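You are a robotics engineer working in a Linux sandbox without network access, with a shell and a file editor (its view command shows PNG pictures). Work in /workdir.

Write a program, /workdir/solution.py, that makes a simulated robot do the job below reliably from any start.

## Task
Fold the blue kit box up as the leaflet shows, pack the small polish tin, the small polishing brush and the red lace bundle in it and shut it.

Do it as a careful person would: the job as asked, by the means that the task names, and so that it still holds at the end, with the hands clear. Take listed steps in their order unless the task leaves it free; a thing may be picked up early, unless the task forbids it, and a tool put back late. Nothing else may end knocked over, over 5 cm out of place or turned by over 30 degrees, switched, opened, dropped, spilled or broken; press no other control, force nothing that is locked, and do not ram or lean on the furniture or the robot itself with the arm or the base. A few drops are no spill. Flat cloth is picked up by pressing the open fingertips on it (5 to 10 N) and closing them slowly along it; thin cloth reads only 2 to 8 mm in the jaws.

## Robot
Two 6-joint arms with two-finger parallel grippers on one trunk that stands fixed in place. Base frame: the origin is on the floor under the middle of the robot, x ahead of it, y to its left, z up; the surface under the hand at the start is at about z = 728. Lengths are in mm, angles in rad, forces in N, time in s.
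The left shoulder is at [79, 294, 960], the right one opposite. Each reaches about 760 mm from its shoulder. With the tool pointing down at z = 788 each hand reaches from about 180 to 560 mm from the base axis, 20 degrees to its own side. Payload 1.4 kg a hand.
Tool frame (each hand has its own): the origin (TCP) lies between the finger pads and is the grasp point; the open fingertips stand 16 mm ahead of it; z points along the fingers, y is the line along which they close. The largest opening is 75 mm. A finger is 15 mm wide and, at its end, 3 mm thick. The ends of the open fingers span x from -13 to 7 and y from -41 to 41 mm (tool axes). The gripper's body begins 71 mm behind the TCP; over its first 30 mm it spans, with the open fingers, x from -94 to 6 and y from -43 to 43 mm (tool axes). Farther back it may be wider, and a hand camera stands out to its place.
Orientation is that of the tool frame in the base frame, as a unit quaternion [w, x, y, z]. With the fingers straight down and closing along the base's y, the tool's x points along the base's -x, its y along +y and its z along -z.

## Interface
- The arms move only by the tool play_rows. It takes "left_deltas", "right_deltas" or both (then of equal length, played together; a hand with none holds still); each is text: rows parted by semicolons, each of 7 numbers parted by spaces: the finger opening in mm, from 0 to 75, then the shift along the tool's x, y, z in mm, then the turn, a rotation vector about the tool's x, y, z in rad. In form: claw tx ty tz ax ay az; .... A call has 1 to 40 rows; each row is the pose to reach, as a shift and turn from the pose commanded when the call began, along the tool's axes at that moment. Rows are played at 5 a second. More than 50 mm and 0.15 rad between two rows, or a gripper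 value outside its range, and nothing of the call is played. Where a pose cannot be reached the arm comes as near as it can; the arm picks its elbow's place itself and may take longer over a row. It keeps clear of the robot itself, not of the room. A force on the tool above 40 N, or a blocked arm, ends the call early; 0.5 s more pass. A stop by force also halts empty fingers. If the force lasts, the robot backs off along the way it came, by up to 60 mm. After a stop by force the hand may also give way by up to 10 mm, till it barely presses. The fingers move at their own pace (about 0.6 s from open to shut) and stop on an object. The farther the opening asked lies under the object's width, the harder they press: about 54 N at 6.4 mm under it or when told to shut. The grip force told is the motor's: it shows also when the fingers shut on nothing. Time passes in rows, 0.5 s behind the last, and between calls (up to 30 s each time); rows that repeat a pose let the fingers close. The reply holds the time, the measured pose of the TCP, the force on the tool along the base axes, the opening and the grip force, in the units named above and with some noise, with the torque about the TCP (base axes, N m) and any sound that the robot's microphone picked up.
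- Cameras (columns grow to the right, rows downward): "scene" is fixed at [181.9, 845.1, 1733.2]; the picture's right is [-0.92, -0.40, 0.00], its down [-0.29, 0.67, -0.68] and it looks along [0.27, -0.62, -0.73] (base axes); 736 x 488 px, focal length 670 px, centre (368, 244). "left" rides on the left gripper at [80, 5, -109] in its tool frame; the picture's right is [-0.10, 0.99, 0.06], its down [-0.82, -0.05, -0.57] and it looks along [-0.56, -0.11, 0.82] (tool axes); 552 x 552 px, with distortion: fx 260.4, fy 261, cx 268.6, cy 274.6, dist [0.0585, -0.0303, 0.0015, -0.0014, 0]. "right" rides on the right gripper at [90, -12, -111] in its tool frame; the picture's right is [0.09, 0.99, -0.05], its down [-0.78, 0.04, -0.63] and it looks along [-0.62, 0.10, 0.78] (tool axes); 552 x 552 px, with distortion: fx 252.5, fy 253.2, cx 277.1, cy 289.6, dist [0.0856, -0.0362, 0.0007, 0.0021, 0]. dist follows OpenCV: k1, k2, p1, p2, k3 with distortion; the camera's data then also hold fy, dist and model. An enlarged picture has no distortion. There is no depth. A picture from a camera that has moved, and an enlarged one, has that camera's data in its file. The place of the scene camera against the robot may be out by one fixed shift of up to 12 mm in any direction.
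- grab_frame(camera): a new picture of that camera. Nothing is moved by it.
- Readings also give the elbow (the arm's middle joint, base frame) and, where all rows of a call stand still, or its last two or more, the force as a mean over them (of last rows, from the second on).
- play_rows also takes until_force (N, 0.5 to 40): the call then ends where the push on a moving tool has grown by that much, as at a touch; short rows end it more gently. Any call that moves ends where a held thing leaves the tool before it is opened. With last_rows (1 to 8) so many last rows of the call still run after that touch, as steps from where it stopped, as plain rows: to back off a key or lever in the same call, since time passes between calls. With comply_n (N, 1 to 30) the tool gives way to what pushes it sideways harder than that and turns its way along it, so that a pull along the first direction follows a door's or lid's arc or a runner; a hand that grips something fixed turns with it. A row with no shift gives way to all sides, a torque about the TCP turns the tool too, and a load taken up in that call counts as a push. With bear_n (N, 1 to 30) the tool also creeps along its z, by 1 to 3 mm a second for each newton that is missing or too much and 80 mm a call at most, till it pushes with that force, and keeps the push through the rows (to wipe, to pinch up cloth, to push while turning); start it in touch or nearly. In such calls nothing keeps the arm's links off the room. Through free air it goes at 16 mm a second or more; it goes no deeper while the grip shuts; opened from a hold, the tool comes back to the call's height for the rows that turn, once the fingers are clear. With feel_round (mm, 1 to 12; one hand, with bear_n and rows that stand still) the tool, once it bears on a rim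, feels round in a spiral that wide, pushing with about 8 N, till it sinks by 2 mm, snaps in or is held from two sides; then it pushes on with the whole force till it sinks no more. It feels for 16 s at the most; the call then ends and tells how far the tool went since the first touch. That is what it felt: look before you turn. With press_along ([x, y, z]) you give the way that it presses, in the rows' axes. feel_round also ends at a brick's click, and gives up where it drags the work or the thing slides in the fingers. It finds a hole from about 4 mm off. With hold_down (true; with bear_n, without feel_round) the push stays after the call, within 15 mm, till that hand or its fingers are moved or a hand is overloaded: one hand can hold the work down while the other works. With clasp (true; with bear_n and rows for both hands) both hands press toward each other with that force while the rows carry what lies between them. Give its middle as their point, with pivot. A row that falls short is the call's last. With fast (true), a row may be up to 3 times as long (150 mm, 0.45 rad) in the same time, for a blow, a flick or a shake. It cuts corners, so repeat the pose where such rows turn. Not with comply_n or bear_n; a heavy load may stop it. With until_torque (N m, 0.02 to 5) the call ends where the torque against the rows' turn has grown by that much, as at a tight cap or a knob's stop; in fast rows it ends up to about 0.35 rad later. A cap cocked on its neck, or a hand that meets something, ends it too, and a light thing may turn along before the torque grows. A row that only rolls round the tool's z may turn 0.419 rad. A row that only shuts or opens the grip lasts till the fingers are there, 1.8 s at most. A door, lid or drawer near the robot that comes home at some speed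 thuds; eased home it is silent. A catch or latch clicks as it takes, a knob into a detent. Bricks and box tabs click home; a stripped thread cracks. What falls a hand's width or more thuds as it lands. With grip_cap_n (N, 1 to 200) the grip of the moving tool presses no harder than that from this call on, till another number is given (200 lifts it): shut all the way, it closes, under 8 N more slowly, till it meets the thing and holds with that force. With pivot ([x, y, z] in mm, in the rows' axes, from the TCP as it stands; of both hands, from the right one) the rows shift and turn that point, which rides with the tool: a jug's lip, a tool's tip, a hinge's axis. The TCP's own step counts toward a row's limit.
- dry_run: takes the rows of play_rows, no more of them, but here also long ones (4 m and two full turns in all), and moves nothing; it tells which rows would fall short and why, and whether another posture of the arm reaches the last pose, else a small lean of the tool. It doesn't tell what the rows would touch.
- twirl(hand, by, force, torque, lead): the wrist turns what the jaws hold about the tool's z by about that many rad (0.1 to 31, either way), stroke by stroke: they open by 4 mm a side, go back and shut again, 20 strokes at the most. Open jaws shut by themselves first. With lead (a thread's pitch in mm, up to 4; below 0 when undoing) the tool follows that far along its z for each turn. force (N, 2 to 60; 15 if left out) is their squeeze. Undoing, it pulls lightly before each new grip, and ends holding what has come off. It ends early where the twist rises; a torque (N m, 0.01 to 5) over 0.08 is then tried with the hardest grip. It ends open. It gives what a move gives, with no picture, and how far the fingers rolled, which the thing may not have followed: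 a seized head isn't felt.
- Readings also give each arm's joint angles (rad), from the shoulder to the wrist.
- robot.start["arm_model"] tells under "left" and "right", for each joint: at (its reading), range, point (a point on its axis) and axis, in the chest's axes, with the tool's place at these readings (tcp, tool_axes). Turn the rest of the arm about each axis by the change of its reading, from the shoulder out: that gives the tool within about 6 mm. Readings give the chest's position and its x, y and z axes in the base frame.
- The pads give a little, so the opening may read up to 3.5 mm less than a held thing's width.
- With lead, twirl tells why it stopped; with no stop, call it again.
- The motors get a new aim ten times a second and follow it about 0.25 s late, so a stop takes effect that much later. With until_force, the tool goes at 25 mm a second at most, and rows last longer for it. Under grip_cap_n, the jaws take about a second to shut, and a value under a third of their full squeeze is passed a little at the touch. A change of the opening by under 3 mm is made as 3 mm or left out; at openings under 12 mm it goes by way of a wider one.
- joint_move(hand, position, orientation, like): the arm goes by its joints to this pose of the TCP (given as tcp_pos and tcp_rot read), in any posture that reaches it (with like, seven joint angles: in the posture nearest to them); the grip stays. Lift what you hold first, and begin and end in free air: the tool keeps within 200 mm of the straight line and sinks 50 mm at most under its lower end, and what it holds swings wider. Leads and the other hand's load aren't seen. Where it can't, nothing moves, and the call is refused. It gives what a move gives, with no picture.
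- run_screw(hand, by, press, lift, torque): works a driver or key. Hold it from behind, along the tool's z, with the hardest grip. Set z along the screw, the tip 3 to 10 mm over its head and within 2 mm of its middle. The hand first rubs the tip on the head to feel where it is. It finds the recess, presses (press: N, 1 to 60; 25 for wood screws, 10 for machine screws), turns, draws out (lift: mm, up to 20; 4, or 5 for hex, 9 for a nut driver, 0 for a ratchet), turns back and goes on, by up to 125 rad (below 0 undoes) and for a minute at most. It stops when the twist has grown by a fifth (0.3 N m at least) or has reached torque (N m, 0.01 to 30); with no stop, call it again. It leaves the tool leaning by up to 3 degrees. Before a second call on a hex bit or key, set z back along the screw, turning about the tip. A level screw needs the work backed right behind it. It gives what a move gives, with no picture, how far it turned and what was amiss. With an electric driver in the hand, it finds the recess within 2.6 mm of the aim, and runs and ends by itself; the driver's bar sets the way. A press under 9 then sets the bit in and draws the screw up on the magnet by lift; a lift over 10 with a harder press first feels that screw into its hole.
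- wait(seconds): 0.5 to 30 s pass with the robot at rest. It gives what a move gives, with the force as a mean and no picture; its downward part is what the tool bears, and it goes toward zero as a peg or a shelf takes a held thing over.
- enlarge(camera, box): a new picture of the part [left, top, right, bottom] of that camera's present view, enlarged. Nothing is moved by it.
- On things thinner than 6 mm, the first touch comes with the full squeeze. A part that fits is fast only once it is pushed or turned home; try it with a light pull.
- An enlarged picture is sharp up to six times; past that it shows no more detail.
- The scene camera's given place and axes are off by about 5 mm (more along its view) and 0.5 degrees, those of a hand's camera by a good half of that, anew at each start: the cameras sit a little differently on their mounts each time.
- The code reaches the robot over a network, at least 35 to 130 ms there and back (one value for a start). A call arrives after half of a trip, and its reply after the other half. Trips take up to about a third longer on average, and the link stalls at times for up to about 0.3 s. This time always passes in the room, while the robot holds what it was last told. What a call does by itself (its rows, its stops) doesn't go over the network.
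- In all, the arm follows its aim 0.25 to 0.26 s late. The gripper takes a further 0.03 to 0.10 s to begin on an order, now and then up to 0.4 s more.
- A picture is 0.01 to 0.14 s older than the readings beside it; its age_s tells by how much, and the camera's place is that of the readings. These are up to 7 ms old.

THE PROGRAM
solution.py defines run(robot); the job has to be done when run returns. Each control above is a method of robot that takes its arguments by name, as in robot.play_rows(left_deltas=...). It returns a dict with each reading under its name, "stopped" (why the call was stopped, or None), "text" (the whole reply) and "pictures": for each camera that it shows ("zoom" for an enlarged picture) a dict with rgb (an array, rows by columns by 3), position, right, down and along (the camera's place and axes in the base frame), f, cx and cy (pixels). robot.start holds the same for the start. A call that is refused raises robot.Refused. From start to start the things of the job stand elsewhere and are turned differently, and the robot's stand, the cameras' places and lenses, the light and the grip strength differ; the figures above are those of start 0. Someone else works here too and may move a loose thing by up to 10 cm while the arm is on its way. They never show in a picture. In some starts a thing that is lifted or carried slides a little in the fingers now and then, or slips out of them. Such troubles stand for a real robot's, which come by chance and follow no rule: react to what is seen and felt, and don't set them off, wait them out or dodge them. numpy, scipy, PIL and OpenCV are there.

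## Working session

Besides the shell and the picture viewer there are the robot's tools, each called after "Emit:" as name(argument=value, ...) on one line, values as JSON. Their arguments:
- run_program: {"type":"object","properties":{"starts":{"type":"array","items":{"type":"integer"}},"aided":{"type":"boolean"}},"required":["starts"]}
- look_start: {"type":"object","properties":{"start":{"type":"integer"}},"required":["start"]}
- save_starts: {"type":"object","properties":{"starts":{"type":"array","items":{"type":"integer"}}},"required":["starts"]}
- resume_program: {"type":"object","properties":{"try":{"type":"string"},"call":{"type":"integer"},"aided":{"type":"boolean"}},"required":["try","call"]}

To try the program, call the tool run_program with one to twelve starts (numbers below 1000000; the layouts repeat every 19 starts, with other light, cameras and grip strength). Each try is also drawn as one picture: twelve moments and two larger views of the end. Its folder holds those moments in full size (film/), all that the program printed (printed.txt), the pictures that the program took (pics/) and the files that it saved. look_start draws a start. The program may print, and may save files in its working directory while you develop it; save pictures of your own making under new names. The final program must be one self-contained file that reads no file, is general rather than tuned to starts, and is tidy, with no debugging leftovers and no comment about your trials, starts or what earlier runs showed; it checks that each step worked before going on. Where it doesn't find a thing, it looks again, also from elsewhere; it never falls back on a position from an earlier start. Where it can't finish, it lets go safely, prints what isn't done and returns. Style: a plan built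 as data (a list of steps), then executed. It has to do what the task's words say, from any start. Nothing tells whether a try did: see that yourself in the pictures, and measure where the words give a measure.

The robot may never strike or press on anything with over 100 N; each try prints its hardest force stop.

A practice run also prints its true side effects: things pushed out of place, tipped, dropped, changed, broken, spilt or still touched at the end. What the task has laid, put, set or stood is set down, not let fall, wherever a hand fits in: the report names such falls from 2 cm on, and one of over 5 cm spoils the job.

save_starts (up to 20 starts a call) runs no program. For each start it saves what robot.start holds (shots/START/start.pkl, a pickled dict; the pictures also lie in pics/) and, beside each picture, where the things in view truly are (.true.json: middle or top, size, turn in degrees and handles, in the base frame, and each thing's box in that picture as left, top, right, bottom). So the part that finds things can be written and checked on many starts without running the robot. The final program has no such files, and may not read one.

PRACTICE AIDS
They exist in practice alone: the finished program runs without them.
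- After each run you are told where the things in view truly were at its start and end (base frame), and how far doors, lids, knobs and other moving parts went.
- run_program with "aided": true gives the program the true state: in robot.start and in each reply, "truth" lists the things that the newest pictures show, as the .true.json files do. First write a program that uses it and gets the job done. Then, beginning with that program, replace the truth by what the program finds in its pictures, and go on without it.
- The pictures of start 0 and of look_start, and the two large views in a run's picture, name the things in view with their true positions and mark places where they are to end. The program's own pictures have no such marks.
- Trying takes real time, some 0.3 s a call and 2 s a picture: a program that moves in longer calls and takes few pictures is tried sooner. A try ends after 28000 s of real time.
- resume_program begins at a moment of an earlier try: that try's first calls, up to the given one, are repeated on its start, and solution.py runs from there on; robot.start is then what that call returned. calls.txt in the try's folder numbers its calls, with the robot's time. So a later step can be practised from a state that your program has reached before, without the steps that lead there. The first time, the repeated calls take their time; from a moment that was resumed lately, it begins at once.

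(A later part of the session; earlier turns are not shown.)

```bash
cd /workdir; cat src/d_things.py src/e_job.py
```

```text
# ------------------------------------------------- finding the things to pack

def ring(size, off, count):
    """Points round an upright capsule of this length and width, by so much outside its outline."""
    radius, half = size[1] / 2, (size[0] - size[1]) / 2
    along = np.arange(count // 2) / (count // 2) * (np.pi * radius + 2 * half)
    angle = np.minimum(along / radius, np.pi)
    x = half - np.maximum(along - np.pi * radius, 0) + (radius + off) * np.sin(angle)
    return np.r_[(side := np.c_[x, -(radius + off) * np.cos(angle)]), -side]


def weakest(values, share):
    """The mean of the smallest values along the first axis."""
    return np.sort(values, axis=0)[:int(share * len(values))].mean(0)


def standing_out(probe, size):
    """A patch of one hue that all round is lighter than what lies beside it, or differs from that in hue."""
    inner, outer = (np.array([probe('light', spots), 3 * probe('red', spots), 1.5 * probe('yellow', spots)])
                    for spots in (ring(size, -3, 24), ring(size, 5, 24)))
    lighter, hue_step = inner[0] - outer[0], inner[1:] - outer[1:]
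    usual = hue_step.mean(1, keepdims=True)
    edge = np.clip(lighter, 0, .4) + np.minimum((hue_step * usual).sum(0) / (np.linalg.norm(usual, axis=0) + 1e-6), .4)
    return weakest(edge, .2) - .15 * inner[1:].std(1).sum(0)


def tin_likeness(probe, size):
    """A disc full of lettering, with a pale ring and a dark rim, on plain wood; or one that glares or lies on the card."""
    busy = weakest(probe('busy', np.r_[ring(size, -5, 12), ring(size, -17, 6)]), .5)
    rim, pale = (probe('light', ring(size, off, 16)) for off in (-.5, -4.3))
    lettered = (4 * (busy - weakest(probe('busy', ring(size, 19, 16)), .85)) + weakest(pale - rim, .8) / 2
                + np.minimum(weakest(probe('light', ring(size, 13, 16)) - rim, .6), .15))
    return np.maximum(lettered, standing_out(probe, size))


def brush_likeness(probe, size):
    """A wooden back, seen whole or, if the brush has toppled, as a strip beside the dark bristles."""
    whole, strip = (standing_out(probe, part) - np.maximum(weakest(probe('tint', ring(part, -5, 12)), .6), 0)
                    for part in (size, (size[0], 14)))
    one, middle, other = (probe('light', [(x, y) for x in range(-30, 31, 12)]) for y in (-11, 0, 11))
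    return np.maximum(whole, np.minimum(strip, np.maximum(weakest(middle - one, .5), weakest(middle - other, .5)) - .3))


def laces_likeness(probe, size):
    """Two red ends with a white band between them."""
    ends = probe('red', [(x, y) for x in (-27, -20, 20, 27) for y in (-8, 8)] + [(-35, 0), (35, 0)])
    band = probe('red', [(x, y) for x in (-8, 8) for y in (-8, 8)])
    return weakest(ends, .7) - np.maximum(probe('red', ring(size, 6, 16)).mean(0), band.mean(0) + .2)


@dataclass(frozen=True)
class Thing:
    name: str
    size: tuple
    likeness: callable
    least: float            # the likeness under which it counts as not seen
    column: float           # where along the box it is packed

    @property
    def round(self):
        return self.size[0] == self.size[1]


TIN = Thing('polish tin', (51, 51, 19), tin_likeness, .15, 0)
BRUSH = Thing('polishing brush', (86, 30, 22), brush_likeness, .12, 55)
LACES = Thing('lace bundle', (80, 27, 18), laces_likeness, .3, 55)
THINGS = LACES, BRUSH, TIN


def likeness_maps(thing, views, grid, z, headings):
    """How much each cell looks like the thing at each heading, over the views that see it from above."""
    margin = int(60 / grid.cell) + 1
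    rows, columns = grid.shape
    reach = (vec(columns, rows) / 2 + margin) * grid.cell
    wide = Grid(grid.corner - margin * grid.cell + reach, reach, grid.cell)
    total, weights = np.zeros((2, len(headings), rows, columns))
    for view in views:
        pixels, eye = view.project(wide.at(z + thing.size[2] - 3)), view.camera()[0]
        steep = np.clip((eye[2] - z) / np.linalg.norm(eye - grid.at(z), axis=-1) - .55, 0, 1) ** 2 * 5
        if not steep.any():
            continue
        red, green, blue = np.moveaxis(np.log(blur(sample(view.rgb, pixels), 1.3 / grid.cell) + 6), -1, 0)
        maps = {'light': green, 'yellow': (red + green) / 2 - blue, 'red': red - green,
                'tint': sample(view.tint, pixels), 'free': sample(view.free, pixels),
                'busy': blur(np.minimum(np.hypot(*np.gradient(green)) / grid.cell, .06), 3 / grid.cell)}
        for k, heading in enumerate(headings):
            def probe(kind, spots):
                spots = np.asarray(spots) @ rot(Z, heading)[:2, :2].T / grid.cell + margin + vec(columns - 1, rows - 1) / 2
                return np.array([cv2.getRectSubPix(maps[kind], (columns, rows), tuple(spot)) for spot in spots])
            weight = steep * (probe('free', ring(thing.size, 3, 12)) > .5).all(0)
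            total[k] += weight * thing.likeness(probe, thing.size)
            weights[k] += weight
    return total / (weights + .008 * len(views))


@dataclass
class Place:
    """The middle of a thing's underside, and the heading of its long side."""
    at: np.ndarray
    heading: float
    boxed: bool = False

    def outline(self, thing, margin=0):
        return ring(thing.size, margin, 20) @ rot(Z, self.heading)[:2, :2].T + self.at[:2]


def find_thing(thing, views, grid, z, allowed=True):
    """Where on the grid the views show the thing, or None."""
    headings = np.arange(0, 180, 180 if thing.round else 10)
    for _ in range(2):
        maps = likeness_maps(thing, views, grid, z, headings) * allowed
        k, *cell = np.unravel_index(maps.argmax(), maps.shape)
        place = Place(vec(*grid.xy[tuple(cell)], z), headings[k])
        grid, headings, allowed = Grid(place.at, 6, 1), place.heading + np.arange(-8, 9, 2), True
    return place if maps.max() > thing.least else None


def find_things(views, box, known):
    """The known places, and those of the other things that the views show outside the box."""
    grid, places = Grid((490, 20), vec(310, 570), 3), dict(known)
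    tray = [box.solids()[0]] if box.angles['front wall'] > 45 else []
    in_reach = np.linalg.norm(np.abs(grid.xy) - LEFT_FOOT[:2], axis=-1) < 650
    for thing in [thing for thing in THINGS if thing not in known]:
        taken = tray + [place.outline(other) for other, place in places.items()]
        place = find_thing(thing, views, grid, box.origin[2], in_reach & (distance_to(grid.paint(taken), grid) > 10))
        if place:
            places[thing] = place
    return places


def find_in_box(thing, views, box, others):
    """Where the views show the thing on the box's floor, beside the others' outlines, or None."""
    grid = Grid(box.origin, 90, 3)
    allowed = grid.paint([box.spread(symmetric([(80, -45), (80, 50)]))]) * (distance_to(grid.paint(others), grid) > 9)
    place = find_thing(replace(thing, least=thing.least + .04), views, grid, box.origin[2] + CARD, allowed)
    return place and replace(place, boxed=True)


def distance_to(mask, grid):
    """How far each cell lies outside the mask; below 0 inside it."""
    return grid.cell * sum(sign * np.minimum(cv2.distanceTransform(np.uint8(part), cv2.DIST_L2, 5), 200)
                           for sign, part in ((1, mask == 0), (-1, mask != 0)))


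class TableMap:
    """How far each spot lies inside the table's edge, from what has to stay put, and from what may be tall."""
    grid = Grid((540, 0), vec(370, 620), 2.5)

    def __init__(self, views, box, places):
        grid = self.grid
        points, weights, lines, woods = grid.at(box.origin[2] + 4), [], [], []
        for view in views:
            pixels, eye = view.project(points), view.camera()[0]
            seen = cv2.erode(sample(view.free, pixels), np.ones((9, 9))) > .99
            weights.append(seen * np.clip((eye[2] - points[..., 2]) / np.linalg.norm(eye - points, axis=-1) - .4, 0, .25))
            light = np.log(blur(sample(view.rgb, pixels)[..., 0], .6) + 8)
            line = np.maximum(cv2.morphologyEx(light, cv2.MORPH_BLACKHAT, np.ones((7, 7))), 1.3 * np.hypot(*np.gradient(light)))
            lines.append(np.minimum(cv2.dilate(line, np.ones((3, 3))), .4))
            woods.append(sample(view.tint, pixels) < .2)
        line, wood = ((np.array(weights) * values).sum(0) / (sum(weights) + .01) for values in (lines, woods))
        loose = self.away_from(box.solids() + [place.outline(thing, 10) for thing, place in places.items()]) < 12
        _, marks, sizes, _ = cv2.connectedComponentsWithStats(np.uint8((line > .13) & ~loose))
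        lengths = sizes[:, 2:4].max(1) * grid.cell
        outlined = (marks > 0) & (lengths > 32)[marks]
        outlined |= grid.paint([grid.xy[marks == k] for k in np.flatnonzero((lengths > 32) & (lengths < 230))]) > 0
        bare = cv2.morphologyEx(np.uint8((wood > .6) & ~outlined | loose), cv2.MORPH_OPEN, np.ones((5, 5)))
        regions = cv2.connectedComponents(bare, connectivity=4)[1]
        bare = regions == regions[tuple(np.rint(grid.cells(box.middle)[::-1]).astype(int))]
        self.inland = -distance_to(grid.paint([grid.xy[bare & (wood > .6)]]), grid)
        self.room = distance_to((self.inland > 15) & (grid.xy[..., 0] > 215) & ~bare, grid)
        self.headroom = distance_to(cv2.morphologyEx(np.uint8((wood < .6) & ~loose), cv2.MORPH_OPEN, np.ones((11, 11))), grid)

    def away_from(self, outlines):
        return distance_to(self.grid.paint(outlines), self.grid)

    def short(self, distances, points, least):
        """By how much the worst point of each set falls short of the least distance."""
        cells = np.clip(np.rint(self.grid.cells(points)).astype(int), 0, np.subtract(self.grid.shape[::-1], 1))
        return np.maximum(least - distances[cells[..., 1], cells[..., 0]], 0).max(-1)


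# ------------------------------------------------------- the hands at the box
#
# Poses are told in the box frame as for the right hand; for the left hand they are mirrored.

UPRIGHT = vec([0, -1, 0], [-1, 0, 0], [0, 0, -1])


def aim(lean=0, toward=0, spin=0):
    """Tool axes: the wrist leans toward one heading, and the jaws close along another."""
    return rot(Z, toward) @ rot(Y, lean) @ rot(Z, spin - toward) @ UPRIGHT


def pose(point, axes, gap=0, force=(0, 0, 0), at=(0, 0, 0)):
    """The goal that brings a spot of the hand (from between its fingertips, in tool axes) to the point."""
    return Goal(point - axes @ at, axes, gap, vec(*force))


def placed(frame, hand, goal):
    """The goal in the base frame."""
    mirror = frame.axes * (-SIDE[hand], 1, 1)
    return Goal(frame.origin + mirror @ goal.tip, mirror @ goal.axes * (1, -SIDE[hand], 1), goal.gap, mirror @ goal.force)


def both(value):
    return dict.fromkeys(HANDS, value)


TABLE_FRAME = Box((0, 0, 730), -90)
ASIDE = pose((330, 300, 200), aim())
SURVEY = [pose((130, 380, 190), aim(0, 0, -20)), ASIDE, pose((400, 420, 225), aim(0, 0, 90)),
          pose((400, 550, 230), aim(15, -90, 90)), pose((180, 550, 220), aim(15, -90, 90)), pose((180, 440, 200), aim(0, 0, 90))]
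SEARCH = [pose((130, 320, 190), aim(0, 0, 60)), pose((260, 400, 190), aim()), pose((480, 330, 200), aim()),
          pose((500, 500, 225), aim(0, 0, 30)), pose((290, 580, 215), aim(15, -90, 20)), pose((130, 520, 200), aim(10, -90, 20))]
LOOKOUTS = [pose((140, 100, 150), aim(20, 0, 100)), pose((135, -15, 115), aim(0, 0, 10))]


class Job:
    """The robot and what it knows about the table."""

    def __init__(self, robot):
        self.rig = Rig(robot)
        self.arms = self.rig.arms
        self.doubts = {arm: np.diag(ERROR_SPREAD ** 2) for arm in self.arms.values()}
        self.box = self.table = self.turning_point = self.station = None
        self.places, self.stations, self.setbacks = {}, {}, Counter()

    @contextmanager
    def trying(self, *choice):
        """Counts a failure against the choice that led to it, so that another one is preferred next time."""
        self.setbacks[choice] += 1
        yield
        self.setbacks[choice] -= 1

    def move(self, paths, **pace):
        self.rig.move({hand: [placed(self.box, hand, goal) for goal in path] for hand, path in paths.items()}, **pace)

    def travel(self, goals, level=90, hold=2):
        self.rig.travel({hand: placed(self.box, hand, goal) for hand, goal in goals.items()},
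                        self.box.origin[2] + level, hold)

    def local(self, hand, vector):
        return vector @ self.box.axes * (-SIDE[hand], 1, 1)

    def where(self, hand, at=(0, 0, 0)):
        """Where a spot of the hand has got to."""
        tip, axes = self.arms[hand].pose()
        return self.local(hand, tip + axes * (1, -SIDE[hand], 1) @ at - self.box.origin)

    def follow(self, hand, grip):
        """Takes the box to have moved with the hand that holds it by this grip."""
        goal, (tip, axes) = placed(self.box, hand, grip), self.arms[hand].pose()
        turn = np.degrees(log(axes @ goal.axes.T)[2])
        origin = tip + rot(Z, turn) @ (self.box.origin - goal.tip)
        self.box = Box((*origin[:2], self.box.origin[2]), self.box.yaw + turn, self.box.angles)

    def hold_down(self, hand, force):
        """Sets the hand down on the card under it and presses."""
        goal = self.arms[hand].goal
        goal = goal.shifted(Z * (self.box.origin[2] + CARD - goal.tip[2]))
        self.rig.move({hand: [goal, replace(goal, force=-force * Z)]}, step=6)

    def feel_table(self, hand):
        """Lowers the hand till it touches; tells how far over its former goal that is."""
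        arm = self.arms[hand]
        goal = arm.goal
        self.rig.move({hand: [replace(goal.shifted(-10 * Z), force=-1.5 * Z)]}, step=6, hold=3)
        return arm.pose()[0][2] - goal.tip[2]

    def ease_off(self, hand):
        goal = self.arms[hand].goal
        self.rig.move({hand: [goal.shifted(), goal.shifted(15 * Z)]}, step=6)

    def snap(self, hands=HANDS):
        """Pictures from hands that have come to rest in free air."""
        views = []
        for hand in hands:
            self.arms[hand].learn_friction()
            picture = self.rig.robot.grab_frame(camera=hand)['pictures'][hand]
            views.append(View(picture, self.arms[hand], self.arms[OTHER[hand]]))
        return views

    def look_from(self, poses, frame, level=90):
        views = []
        for goal in poses:
            self.rig.travel({hand: arm.eased(placed(frame, hand, goal)) for hand, arm in self.arms.items()},
                            frame.origin[2] + level, hold=4)
            views += self.snap()
        return views

    def look(self, expected):
        """Measures the box anew, beginning with the expected angles of the creases that were worked on."""
        for _ in range(3):
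            last = self.box
            views = self.look_from(LOOKOUTS, Box(last.origin, np.clip(last.yaw, -110, -70)))
            box = measure_box(last, views, expected)
            self.box = box or match_silhouette(last, self.look_from(SURVEY[:2], TABLE_FRAME, 190), 220, range(0, 360, 6))[0]
            if box and box.is_near(last, 25, 10):
                return views
        raise Failed('the box is not seen clearly')

    def outlines(self, but=None):
        return [place.outline(thing) for thing, place in self.places.items() if thing is not but]

    def expect_card(self, hands, thickness=CARD):
        for hand in hands:
            if not thickness - 2.2 < self.arms[hand].gap < thickness + 4:
                raise Failed(f'the {hand} jaws read {self.arms[hand].gap:.1f} mm where they should hold {thickness:.0f} mm of card')

    def let_go(self):
        """Stops pressing, opens the jaws and draws the hands back, up and out to their sides."""
        paths, middle = {}, (self.box or TABLE_FRAME).origin
        for hand, arm in self.arms.items():
            rest = Goal(*arm.pose(), arm.goal.gap)
            loose = replace(rest, gap=min(arm.gap + 14 * (arm.gap > 1), 75))
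            clear = arm.eased(loose.drawn_back(35).raised_to(middle[2] + 90))
            paths[hand] = rest, loose, clear, clear.shifted(arm.side * Y * max(170 - arm.side * (clear.tip - middle)[1], 0))
        for k in range(4):
            with suppress(Failed, self.rig.robot.Refused):
                self.rig.move({hand: [path[k]] for hand, path in paths.items()}, step=10, hold=3)
        self.rig.realign()


class Push:
    """Moves a hand against a resistance, adding the force that its lag asks for."""

    def __init__(self, job, hand, gain=.6):
        self.job, self.hand, self.gain, self.extra = job, hand, gain, np.zeros(3)

    def to(self, goal, low, high, axes=np.eye(3), hold=1):
        """The force is kept between low and high along the axes."""
        force = np.clip(goal.force @ axes + self.extra, low, high)
        self.go(replace(goal, force=axes @ force), hold)
        arm, ways = self.job.arms[self.hand], self.job.local(self.hand, np.eye(3)) @ axes
        give = ways.T @ arm.compliance() @ ways
        wanted = give @ force + self.gain * arm.lag() @ ways
        for k in [0, 1, 2] * 30:
            force[k] = np.clip(force[k] + (wanted[k] - give[k] @ force) / give[k, k], low[k], high[k])
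        self.extra = force - goal.force @ axes

    def go(self, goal, hold):
        self.job.move({self.hand: [goal]}, step=6, hold=hold)


class BracedPush(Push):
    """A push that the other hand takes up; the goals move along with that hand."""

    def __init__(self, job, hand):
        super().__init__(job, hand, .5)
        self.brace = job.arms[OTHER[hand]]
        self.start = self.brace.pose()

    def go(self, goal, hold=1):
        goal, (tip, axes) = placed(self.job.box, self.hand, goal), self.brace.pose()
        turn = exp(Z * log(axes @ self.start[1].T))
        goal.tip[:2] = (tip + turn @ (goal.tip - self.start[0]))[:2]
        self.job.rig.move({self.hand: [goal], self.brace.name: [replace(self.brace.goal, force=vec(*-goal.force[:2], -8))]},
                          step=6, hold=hold + 1)


class Hinge:
    """A crease as the hands meet it."""

    def __init__(self, point, axis, flat):
        self.point, self.axis, self.flat = vec(*point), axis, flat

    def axes(self, angle):
        """Outward along the panel, the way that it folds, and along the crease."""
        out = rot(self.axis, angle) @ self.flat
        return np.c_[out, np.cross(self.axis, out), self.axis]

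    def at(self, angle, out, ahead=0, along=0):
        return self.point + self.axes(angle) @ (out, ahead, along)

    def swing(self, goal, angle):
        turn = rot(self.axis, angle)
        return Goal(self.point + turn @ (goal.tip - self.point), turn @ goal.axes, goal.gap, turn @ goal.force)


SIDE_HINGE = Hinge((96.5, 0, 1.5), -Y, X)
FRONT_HINGE = Hinge((0, -66.5, 1.5), -X, -Y)
BACK_HINGE = Hinge((0, 66.5, 1.5), X, Y)
WING_HINGE = Hinge((92.3, 180, 1.5), -Y, X)
FINGER_BACK = (0, 1.5, 0)
```

```bash
cd /workdir; cat src/f_carry.py src/g_prepare.py
```

```text
# ---------------------------------------------------------- carrying things

LOW, HIGH = 32.0, 66.0                      # things are carried this high over the table, and over the box's wall


@dataclass
class Grip:
    """A way to hold a thing: the hand, its heading against the thing's, and its lean along and across the thing."""
    hand: str
    turn: float
    pitch: float
    roll: float
    rise: float                             # of the fingertips over the thing's underside

    def goal(self, place, gap=0, height=0):
        axes = rot(Z, place.heading + self.turn) @ rot(X, self.roll) @ rot(Y, self.pitch) @ DOWN
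        return pose(place.at + (6 + self.rise + height) * Z, axes, gap, at=(-2, 0, -6))


def choose_grip(job, thing, targets):
    """The easiest grip that takes the thing from where it lies to one of each hand's targets, and that target."""
    def trouble(goal):
        _, _, elbow, _, _, twist = arm.solve(goal)
        room = clearance(arm.balls(goal), obstacles[hand])
        return 20 * arm.strain(goal) + 80 * max(.9 - elbow, 0) + 3 * abs(twist) + 5 * max(4 - room, 0)

    place, wide, best, obstacles = job.places[thing], thing.size[1] + 12, (np.inf, None, None), {}
    for helper, arm in job.arms.items():
        waiting = arm.balls(placed(TABLE_FRAME, helper, ASIDE))
        obstacles[OTHER[helper]] = np.r_[job.box.raised_card(), waiting + (0, 0, 0, 20), waiting + (0, 0, -65, 20)]
    rolls = range(-10, 11, 10) if thing.round else range(-20, 21, 10)
    leans = sorted(product(range(-40, 31, 10), rolls), key=lambda lean: abs(lean[0]) + 3 * abs(lean[1]))
    for (pitch, roll), (hand, arm), turn in product(leans, job.arms.items(), range(0, 360, 30 if thing.round else 180)):
        grip = Grip(hand, turn, pitch, roll, 2 + abs(roll) / 4)
        cost = (trouble(grip.goal(place, wide)) + abs(pitch) + 3 * abs(roll) + .1 * abs(place.at[1] - arm.foot[1])
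                + 25 * job.setbacks[thing, hand])
        for rank, target in enumerate(targets[hand] if cost < best[0] else ()):
            option = cost + trouble(replace(grip, roll=0).goal(target, wide)) + .1 * rank, grip, target
            best = min(best, option, key=lambda choice: choice[0])
    return best[1:]


def seek(job, rounds=(SURVEY, SEARCH)):
    """Looks over the table, and from other places in each round, as long as a thing's place is not known."""
    for poses in rounds:
        if len(job.places) < len(THINGS):
            job.places = find_things(job.look_from(poses, TABLE_FRAME), job.box, job.places)
    missing = [thing.name for thing in THINGS if thing not in job.places]
    if missing:
        raise Failed('not seen: ' + ', '.join(missing))


def lies_as_seen(job, thing, grip):
    """Brings the hand over the thing and finds it anew; tells whether the grip still suits."""
    arm, helper, last = job.arms[grip.hand], OTHER[grip.hand], job.places.pop(thing)
    grid = Grid(last.at, 125, 3)
    for shift in vec((0, 0, 65), (-30, 30, 110), (-30, -30, 110)):
        job.rig.travel({grip.hand: arm.eased(grip.goal(last, 75).shifted(shift)), helper: placed(TABLE_FRAME, helper, ASIDE)},
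                       last.at[2] + 100, hold=4)
        views = job.snap([grip.hand])
        if last.boxed:
            place = find_in_box(thing, views, job.box, job.outlines())
        else:
            place = find_thing(thing, views, grid, job.box.origin[2], distance_to(grid.paint(job.outlines()), grid) > 5)
        if place:
            place.heading = last.heading + (0 if thing.round else wrap(2 * (place.heading - last.heading)) / 2)
            job.places[thing] = place
            return (np.linalg.norm(place.at - last.at) < 25 and abs(place.heading - last.heading) < 12
                    and arm.strain(grip.goal(place)) < arm.strain(grip.goal(last)) + 3)
    raise Failed(f'the {thing.name} is no longer where it was seen')


def set_down(job, thing, grip, place, height, spare):
    """Takes the held thing to the place at this height, lowers it with care and opens the jaws by the spare."""
    arm, above = job.arms[grip.hand], grip.goal(place, 0, height)
    job.rig.travel({grip.hand: arm.eased(above)}, above.tip[2], hold=1)
    for lower in np.linspace(height, 0, int(height / 16) + 1)[1:]:
        job.rig.move({grip.hand: [grip.goal(place, 0, lower)]}, step=8, hold=1 + (lower == 0))
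        if arm.lag()[2] < -12:
            raise Failed(f'something is in the way of the {thing.name}')
    if arm.gap > 10:
        job.places[thing] = place
    opening = min(arm.gap + spare, 75)
    job.rig.move({grip.hand: [grip.goal(place, opening)]}, hold=3)
    job.rig.move({grip.hand: [arm.eased(grip.goal(place, opening, 60))]}, step=12)


def take_hold(job, thing, grip, place):
    """Sets the open fingers down on both sides of the thing and shuts them."""
    hand, arm, wide = grip.hand, job.arms[grip.hand], min(thing.size[1] + (14 if place.boxed else 28), 75)
    job.rig.move({hand: [arm.eased(grip.goal(place, wide, 50)), grip.goal(place, wide)]}, step=10)
    off = job.feel_table(hand) + 1
    if off > 11:
        raise Failed(f'the fingers do not get down beside the {thing.name}')
    job.rig.move({hand: [grip.goal(place, wide, off), grip.goal(place, 0, off - abs(grip.roll) / 4)]}, hold=5)
    if not -14 < arm.gap - thing.size[1] < 8:
        raise Failed(f'the {thing.name} is not between the fingers')


def move_thing(job, thing, targets, height, spare, gate=None):
    """Carries the thing to the easiest of the targets; it is kept low as far as the gate."""
    for _ in range(4):
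        grip, target = choose_grip(job, thing, targets)
        if lies_as_seen(job, thing, grip):
            break
    else:
        del job.places[thing]
        raise Failed(f'the {thing.name} is seen somewhere else each time')
    arm, place, level = job.arms[grip.hand], job.places.pop(thing), replace(grip, roll=0)
    with job.trying(thing, grip.hand):
        take_hold(job, thing, grip, place)
        try:
            if gate:
                waypoint = level.goal(Place(gate(place), target.heading), 0, LOW)
                job.rig.travel({grip.hand: waypoint}, grip.goal(place, 0, LOW).tip[2], hold=0)
            set_down(job, thing, level, target, height, spare)
        except Failed:
            job.rig.wait(1)
            if arm.gap > 10 and thing not in job.places:
                set_down(job, thing, grip, place, height, spare)
            raise
    if thing not in job.places:
        raise Failed(f'the {thing.name} slipped out')


def is_packed(job, thing):
    """Whether the thing lies on the box's floor, clear of where the wings and the flap go."""
    outline = (job.places[thing].outline(thing) - job.box.origin[:2]) @ job.box.axes[:2, :2]
    return job.places[thing].boxed and (np.abs(outline - (0, 5)) < (88, 59)).all()


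def berths(job, thing, hand):
    """The best free spot for the thing in the box, at the headings that it may have there."""
    def cost(option):
        x, y, turn = option
        outline = Place(job.box.spread(vec(x, y)), job.box.yaw + turn).outline(thing)
        room = min([sample(others, grid.cells(outline)).min(), 14])
        return min(abs(x + SIDE[hand] * thing.column), abs(abs(x) - thing.column) + 10) + abs(y - 4) + (90 - turn) - 15 * room

    grid = Grid(job.box.origin, 130, 2)
    others = distance_to(grid.paint(job.outlines(thing)), grid)
    x, y, turn = min([*product(range(-60, 61, 5), [4], [90]), *product(range(-35, 36, 5), range(-26, 35, 10), [0])], key=cost)
    turns = sorted(range(-150, 181, 30), key=abs) if thing.round else (0, 180)
    return [Place(job.box.origin + job.box.axes @ (x, y, CARD), job.box.yaw + turn + more, True) for more in turns]


def take_stock(job):
    """Looks what lies in the box, and seeks on the table what is missing."""
    views = job.look({})
    job.places = {thing: place for thing, place in job.places.items() if not place.boxed}
    for thing in [thing for thing in THINGS if thing not in job.places]:
        place = find_in_box(thing, views, job.box, job.outlines())
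        if place:
            job.places[thing] = place
    seek(job)


def pack(job, *things):
    """Sees to it that these things lie in the box."""
    def gate(place):
        return job.box.origin + job.box.axes @ (175 * np.sign((place.at - job.box.origin) @ job.box.axes[:, 0]), -10, 0)

    take_stock(job)
    for thing in things:
        if not is_packed(job, thing):
            far = np.linalg.norm(job.places[thing].at - job.box.origin) > 190
            move_thing(job, thing, {hand: berths(job, thing, hand) for hand in HANDS}, HIGH, 10, gate if far else None)
            take_stock(job)
    for thing in things:
        if not is_packed(job, thing):
            raise Failed(f'the {thing.name} is not seen lying well inside the box')


# ------------------------------------------------------------ getting ready

GAUGING = [pose((130, 0, 120), aim(0, 0, 20)), pose((130, -40, 60), aim(10, 0, 90)), pose((100, 0, 80), aim(45, 20, 20)),
           pose((130, 150, 70), aim(45, -30, 40)), pose((110, 40, 100), aim(35, -50, 40)), pose((110, 30, 50), aim(20, -40, -10))]


def around(half):
    """Points all along a symmetric outline."""
    corners = np.array(symmetric(half), float)
    return np.concatenate([np.linspace(a, b, 1 + int(np.linalg.norm(b - a) / 20), endpoint=False)
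                           for a, b in zip(corners, np.roll(corners, -1, 0))])


BLANK_ZONE = around([(92, -163), (141, -110), (141, 100), (129, 214), (77, 271)])
FINGER_ZONE = around([(92, -163), (165, -115), (165, 115), (129, 214), (77, 271)])
HAND_ZONE = around([(100, -170), (190, -125), (222, -15), (222, 95), (195, 235), (100, 275)])
# Spots on the rim, and the force with which a finger there turns the pinned blank to the left.
RIM_SPOTS = {(132, 178): (-2.7, 0), (85, 253): (-2, -.6), (-118, 119): (0, -2.8),
             (-144, -55): (3, 0), (-95, -134): (1.8, 0), (116, -125): (0, 3)}


def survey(job):
    views = job.look_from(SURVEY, TABLE_FRAME)
    fit = find_blank(views, job.doubts, TABLE_FRAME.origin[2])
    job.box, job.doubts = fit.box, {arm: fit.doubt(arm) for arm in job.doubts}
    job.places = find_things(views, job.box, {})
    seek(job, [SEARCH])
    job.table = TableMap(views, job.box, job.places)
    choose_stations(job)
    choose_turning_point(job)


def choose_stations(job):
    """Where the box is to stand for the sides, for the front wall and for the lid."""
    def overhang(*corner):
        return table.short(table.inland, origins[:, None] + TABLE_FRAME.spread(symmetric([corner])), 0)

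    table = job.table
    origins = Grid((382, 8), 46, 4).xy.reshape(-1, 2)
    crowding = 20 * table.short(table.room, origins[:, None] + TABLE_FRAME.spread(FINGER_ZONE), 10)
    stretch = np.maximum(origins[:, 0] + .35 * np.abs(origins[:, 1] - 10) - 388, 0)
    sides = origins[np.argmin(np.linalg.norm(origins - (406, 10), axis=1) + crowding + 4 * overhang(40, -105) + 10 * overhang(165, -15))]
    lid = origins[np.argmin(np.linalg.norm(origins - sides, axis=1) + crowding + 10 * stretch + 15 * overhang(95, -62))]
    spots = {'sides': sides, 'front': (max(sides[0], 406), sides[1]), 'lid': lid}
    job.stations = {name: Box((*spot, job.box.origin[2]), -90) for name, spot in spots.items()}


def way_through(start, turning_point, end):
    """Poses of the blank as it slides to the turning point, turns there and slides on."""
    turn, via = wrap(end.yaw - start.yaw), vec(*turning_point, start.origin[2])
    return ([start.with_middle(middle, start.yaw) for middle in np.linspace(start.middle, via, 4)]
            + [start.with_middle(via, start.yaw + part) for part in np.linspace(0, turn, 2 + int(abs(turn) / 10))]
            + [start.with_middle(middle, end.yaw) for middle in np.linspace(via, end.middle, 4)])


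def choose_turning_point(job):
    def cost(point):
        swept = np.concatenate([box.spread(BLANK_ZONE) for box in way_through(start, point, end)[1:]])
        return (30 * table.short(table.room, swept, 15) + 10 * table.short(table.inland, point[None], 90)
                + 5 * max(np.linalg.norm(point - (420, 0)) - 130, 0) + 20 * max(350 - point[0], 0) + table.short(things, swept, 10)
                + np.hypot(np.linalg.norm(point - start.middle[:2]), np.linalg.norm(point - end.middle[:2])))

    table, start, end = job.table, job.box, job.stations['sides']
    things = table.away_from(job.outlines())
    job.turning_point = min(Grid((start.middle + end.middle) / 2, 120, 12).xy.reshape(-1, 2), key=cost)


def parking_places(job, thing, needed):
    """For each hand, the best free places near the thing."""
    table, place = job.table, job.places[thing]
    others = table.away_from(job.outlines(thing))
    spots, found = Grid((440, 0), vec(190, 560), 8).xy.reshape(-1, 2), {hand: [] for hand in HANDS}
    for heading in place.heading + np.arange(0, 180, 30):
        outlines = spots[:, None] + Place(np.zeros(3), heading).outline(thing)
        cost = (np.linalg.norm(spots - place.at[:2], axis=1) + .2 * abs(wrap(2 * (heading - place.heading)))
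                + 30 * table.short(needed, outlines, 12) + 30 * table.short(table.inland, outlines, 30)
                + 30 * table.short(np.minimum(table.room, others), outlines, 22) + 5 * table.short(table.headroom, outlines, 60))
        for hand, arm in job.arms.items():
            total = cost + 10 * np.maximum(np.abs(np.linalg.norm(spots - arm.foot[:2], axis=1) - 370) - 130, 0)
            found[hand].append((total.min(), spots[total.argmin()], heading))
    return {hand: [Place(vec(*spot, place.at[2]), heading + turn) for cost, spot, heading in sorted(options, key=lambda o: o[0])
                   for turn in (0, 180) if cost < min(o[0] for o in options) + 120] for hand, options in found.items()}


def make_room(job, thing):
    """Sets the thing aside if it lies where the blank or the hands will pass."""
    seek(job)
    way = way_through(job.box, job.turning_point, job.stations['sides'])
    needed = job.table.away_from([box.spread(BLANK_ZONE) for box in way] + [box.spread(HAND_ZONE) for box in job.stations.values()])
    if job.table.short(needed, job.places[thing].outline(thing), 3):
        move_thing(job, thing, parking_places(job, thing, needed), LOW, 16)


def touching(job, hand, point, axes, force=(0, 0, 0)):
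    axes = placed(TABLE_FRAME, hand, pose(Z, axes)).axes
    return job.arms[hand].eased(pose(vec(*point[:2], job.box.origin[2]), axes, 0, force))


def lean_of(goal):
    return np.degrees(np.arccos(min(-goal.axes[2, 2], 1)))


def stroke(job, hand, goals, press):
    """Draws the fingertips through the goals while they press down."""
    arm, end = job.arms[hand], goals[-1].shifted()
    path = [goals[0].shifted(), replace(goals[0], force=-press * Z)]
    for last, goal in zip(goals, goals[1:]):
        force = goal.force + press * (.5 * unit(goal.tip - last.tip) - Z)
        path += [replace(last.towards(goal, .3), force=force), replace(goal, force=force)]
    job.rig.move({hand: path}, step=12, hold=3)
    for _ in range(3):
        lag = limit((end.tip - arm.pose()[0]) * (1, 1, 0), 15)
        if np.linalg.norm(lag) > 4 and arm.strain(arm.goal.shifted(lag)) < 14:
            job.rig.move({hand: [replace(arm.goal, tip=arm.goal.tip + lag)]}, step=6, hold=2)
    job.rig.move({hand: [replace(end, force=-.6 * press * Z), end, end.shifted(20 * Z)]})


def drag_blank(job, shift):
    """One hand presses on the blank, near its middle, and draws it along."""
    middle = job.box.middle[:2] + 20 * unit(shift)
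    hand = LEFT if middle[1] + shift[1] / 2 > 0 else RIGHT
    ways = [[touching(job, hand, middle + (ahead, 0) + share * shift, aim(10, 0, 30)) for share in (0, 1.08)]
            for ahead in (0, 25, -25, 50, -50, 75, -75)]
    goals = min(ways, key=lambda way: sum(job.arms[hand].strain(goal) + max(lean_of(goal) - 16, 0) for goal in way))
    job.rig.travel({hand: goals[0].shifted(15 * Z), OTHER[hand]: placed(TABLE_FRAME, OTHER[hand], ASIDE)}, job.box.origin[2] + 70)
    stroke(job, hand, goals, 10)


def turn_blank(job, by):
    """One hand pins the blank's middle while the other pushes its rim round, as far as is easy."""
    def option(hand, spot, share):
        arm, helper = job.arms[hand], job.arms[OTHER[hand]]
        stages = [box.with_middle(box.middle, box.yaw + turn) for turn in np.linspace(-4 * way, share * by, 2 + int(abs(share * by) / 10))]
        points = np.array([stage.spread(vec(*spot) * (way, 1)) for stage in stages])
        goals = [touching(job, hand, point, aim(0, 0, 90), stage.axes[:, :2] * (way, 1) @ RIM_SPOTS[spot])
                 for point, stage in zip(points, stages)]
        pin = touching(job, helper.name, box.middle, aim(35, 0, 30))
        room = min(clearance(arm.balls(goal), helper.balls(pin)) for goal in goals)
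        aside = (arm.side * (points[:, 1] - box.middle[1])).min()
        cost = (job.table.short(job.table.inland, points, 20) + max(map(arm.strain, goals)) + helper.strain(pin) + 2 * max(22 - room, 0)
                + max(map(lean_of, goals)) - 10 * share - .08 * aside + 25 * job.setbacks[hand, spot])
        return cost, hand, spot, goals, pin

    box, way = job.box, np.sign(by)
    _, hand, spot, goals, pin = min((option(*choice) for choice in product(HANDS, RIM_SPOTS, (1, .7, .4))), key=lambda o: o[0])
    with job.trying(hand, spot):
        job.rig.travel({hand: goals[0].shifted(15 * Z), OTHER[hand]: pin.shifted(15 * Z)}, box.origin[2] + 70)
        job.hold_down(OTHER[hand], 8)
        job.rig.move({hand: [goals[0].shifted()]}, step=6, hold=0)
        level = job.feel_table(hand)
        stroke(job, hand, [replace(goal, tip=goal.tip + level * Z) for goal in goals], 2.5)
        job.ease_off(OTHER[hand])


def find_blank_again(job):
    ahead = np.clip(job.box.middle[0] - 40, 330, 420)
    views = job.look_from([pose((140, ahead, 170), aim(0, 0, 15))], TABLE_FRAME)
    job.box = refit_box(match_silhouette(job.box, views, 170, range(-69, 70, 3))[0], views)


def bring_blank(job, name):
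    """Draws the blank to where it has room to turn, turns it and draws it on to a station."""
    station = job.stations[name]
    for slack in np.linspace(1, 2.2, 16):
        find_blank_again(job)
        turn = wrap(station.yaw - job.box.yaw)
        shift = (station.middle[:2] if abs(turn) < 15 else job.turning_point) - job.box.middle[:2]
        if abs(turn) > 3 * slack and np.linalg.norm(shift) < 30:
            turn_blank(job, np.clip(turn, -62, 62))
        elif np.linalg.norm(shift) > 6 * slack:
            drag_blank(job, limit(shift, 140))
        else:
            job.station = name
            return
    raise Failed('the flat box does not follow the hands')


def gauge(job):
    """Learns from pictures of the blank, and by touching it, where the fingertips truly are."""
    fit = fit_blank(job.box, job.look_from(GAUGING, job.box, 50), job.doubts, 3)
    job.travel(both(pose((120, 0, 15), aim())), 50)
    job.move(both([pose((120, 0, 0), aim()), pose((120, 0, 0), aim(), 0, -3 * Z)]), step=5, hold=3)
    for arm in job.arms.values():
        fit.touch(arm, CARD - .3)
    job.doubts = {arm: fit.doubt(arm) for arm in job.doubts}
    job.move(both([pose((120, 0, CARD), aim()), pose((120, 0, 25), aim())]))
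```

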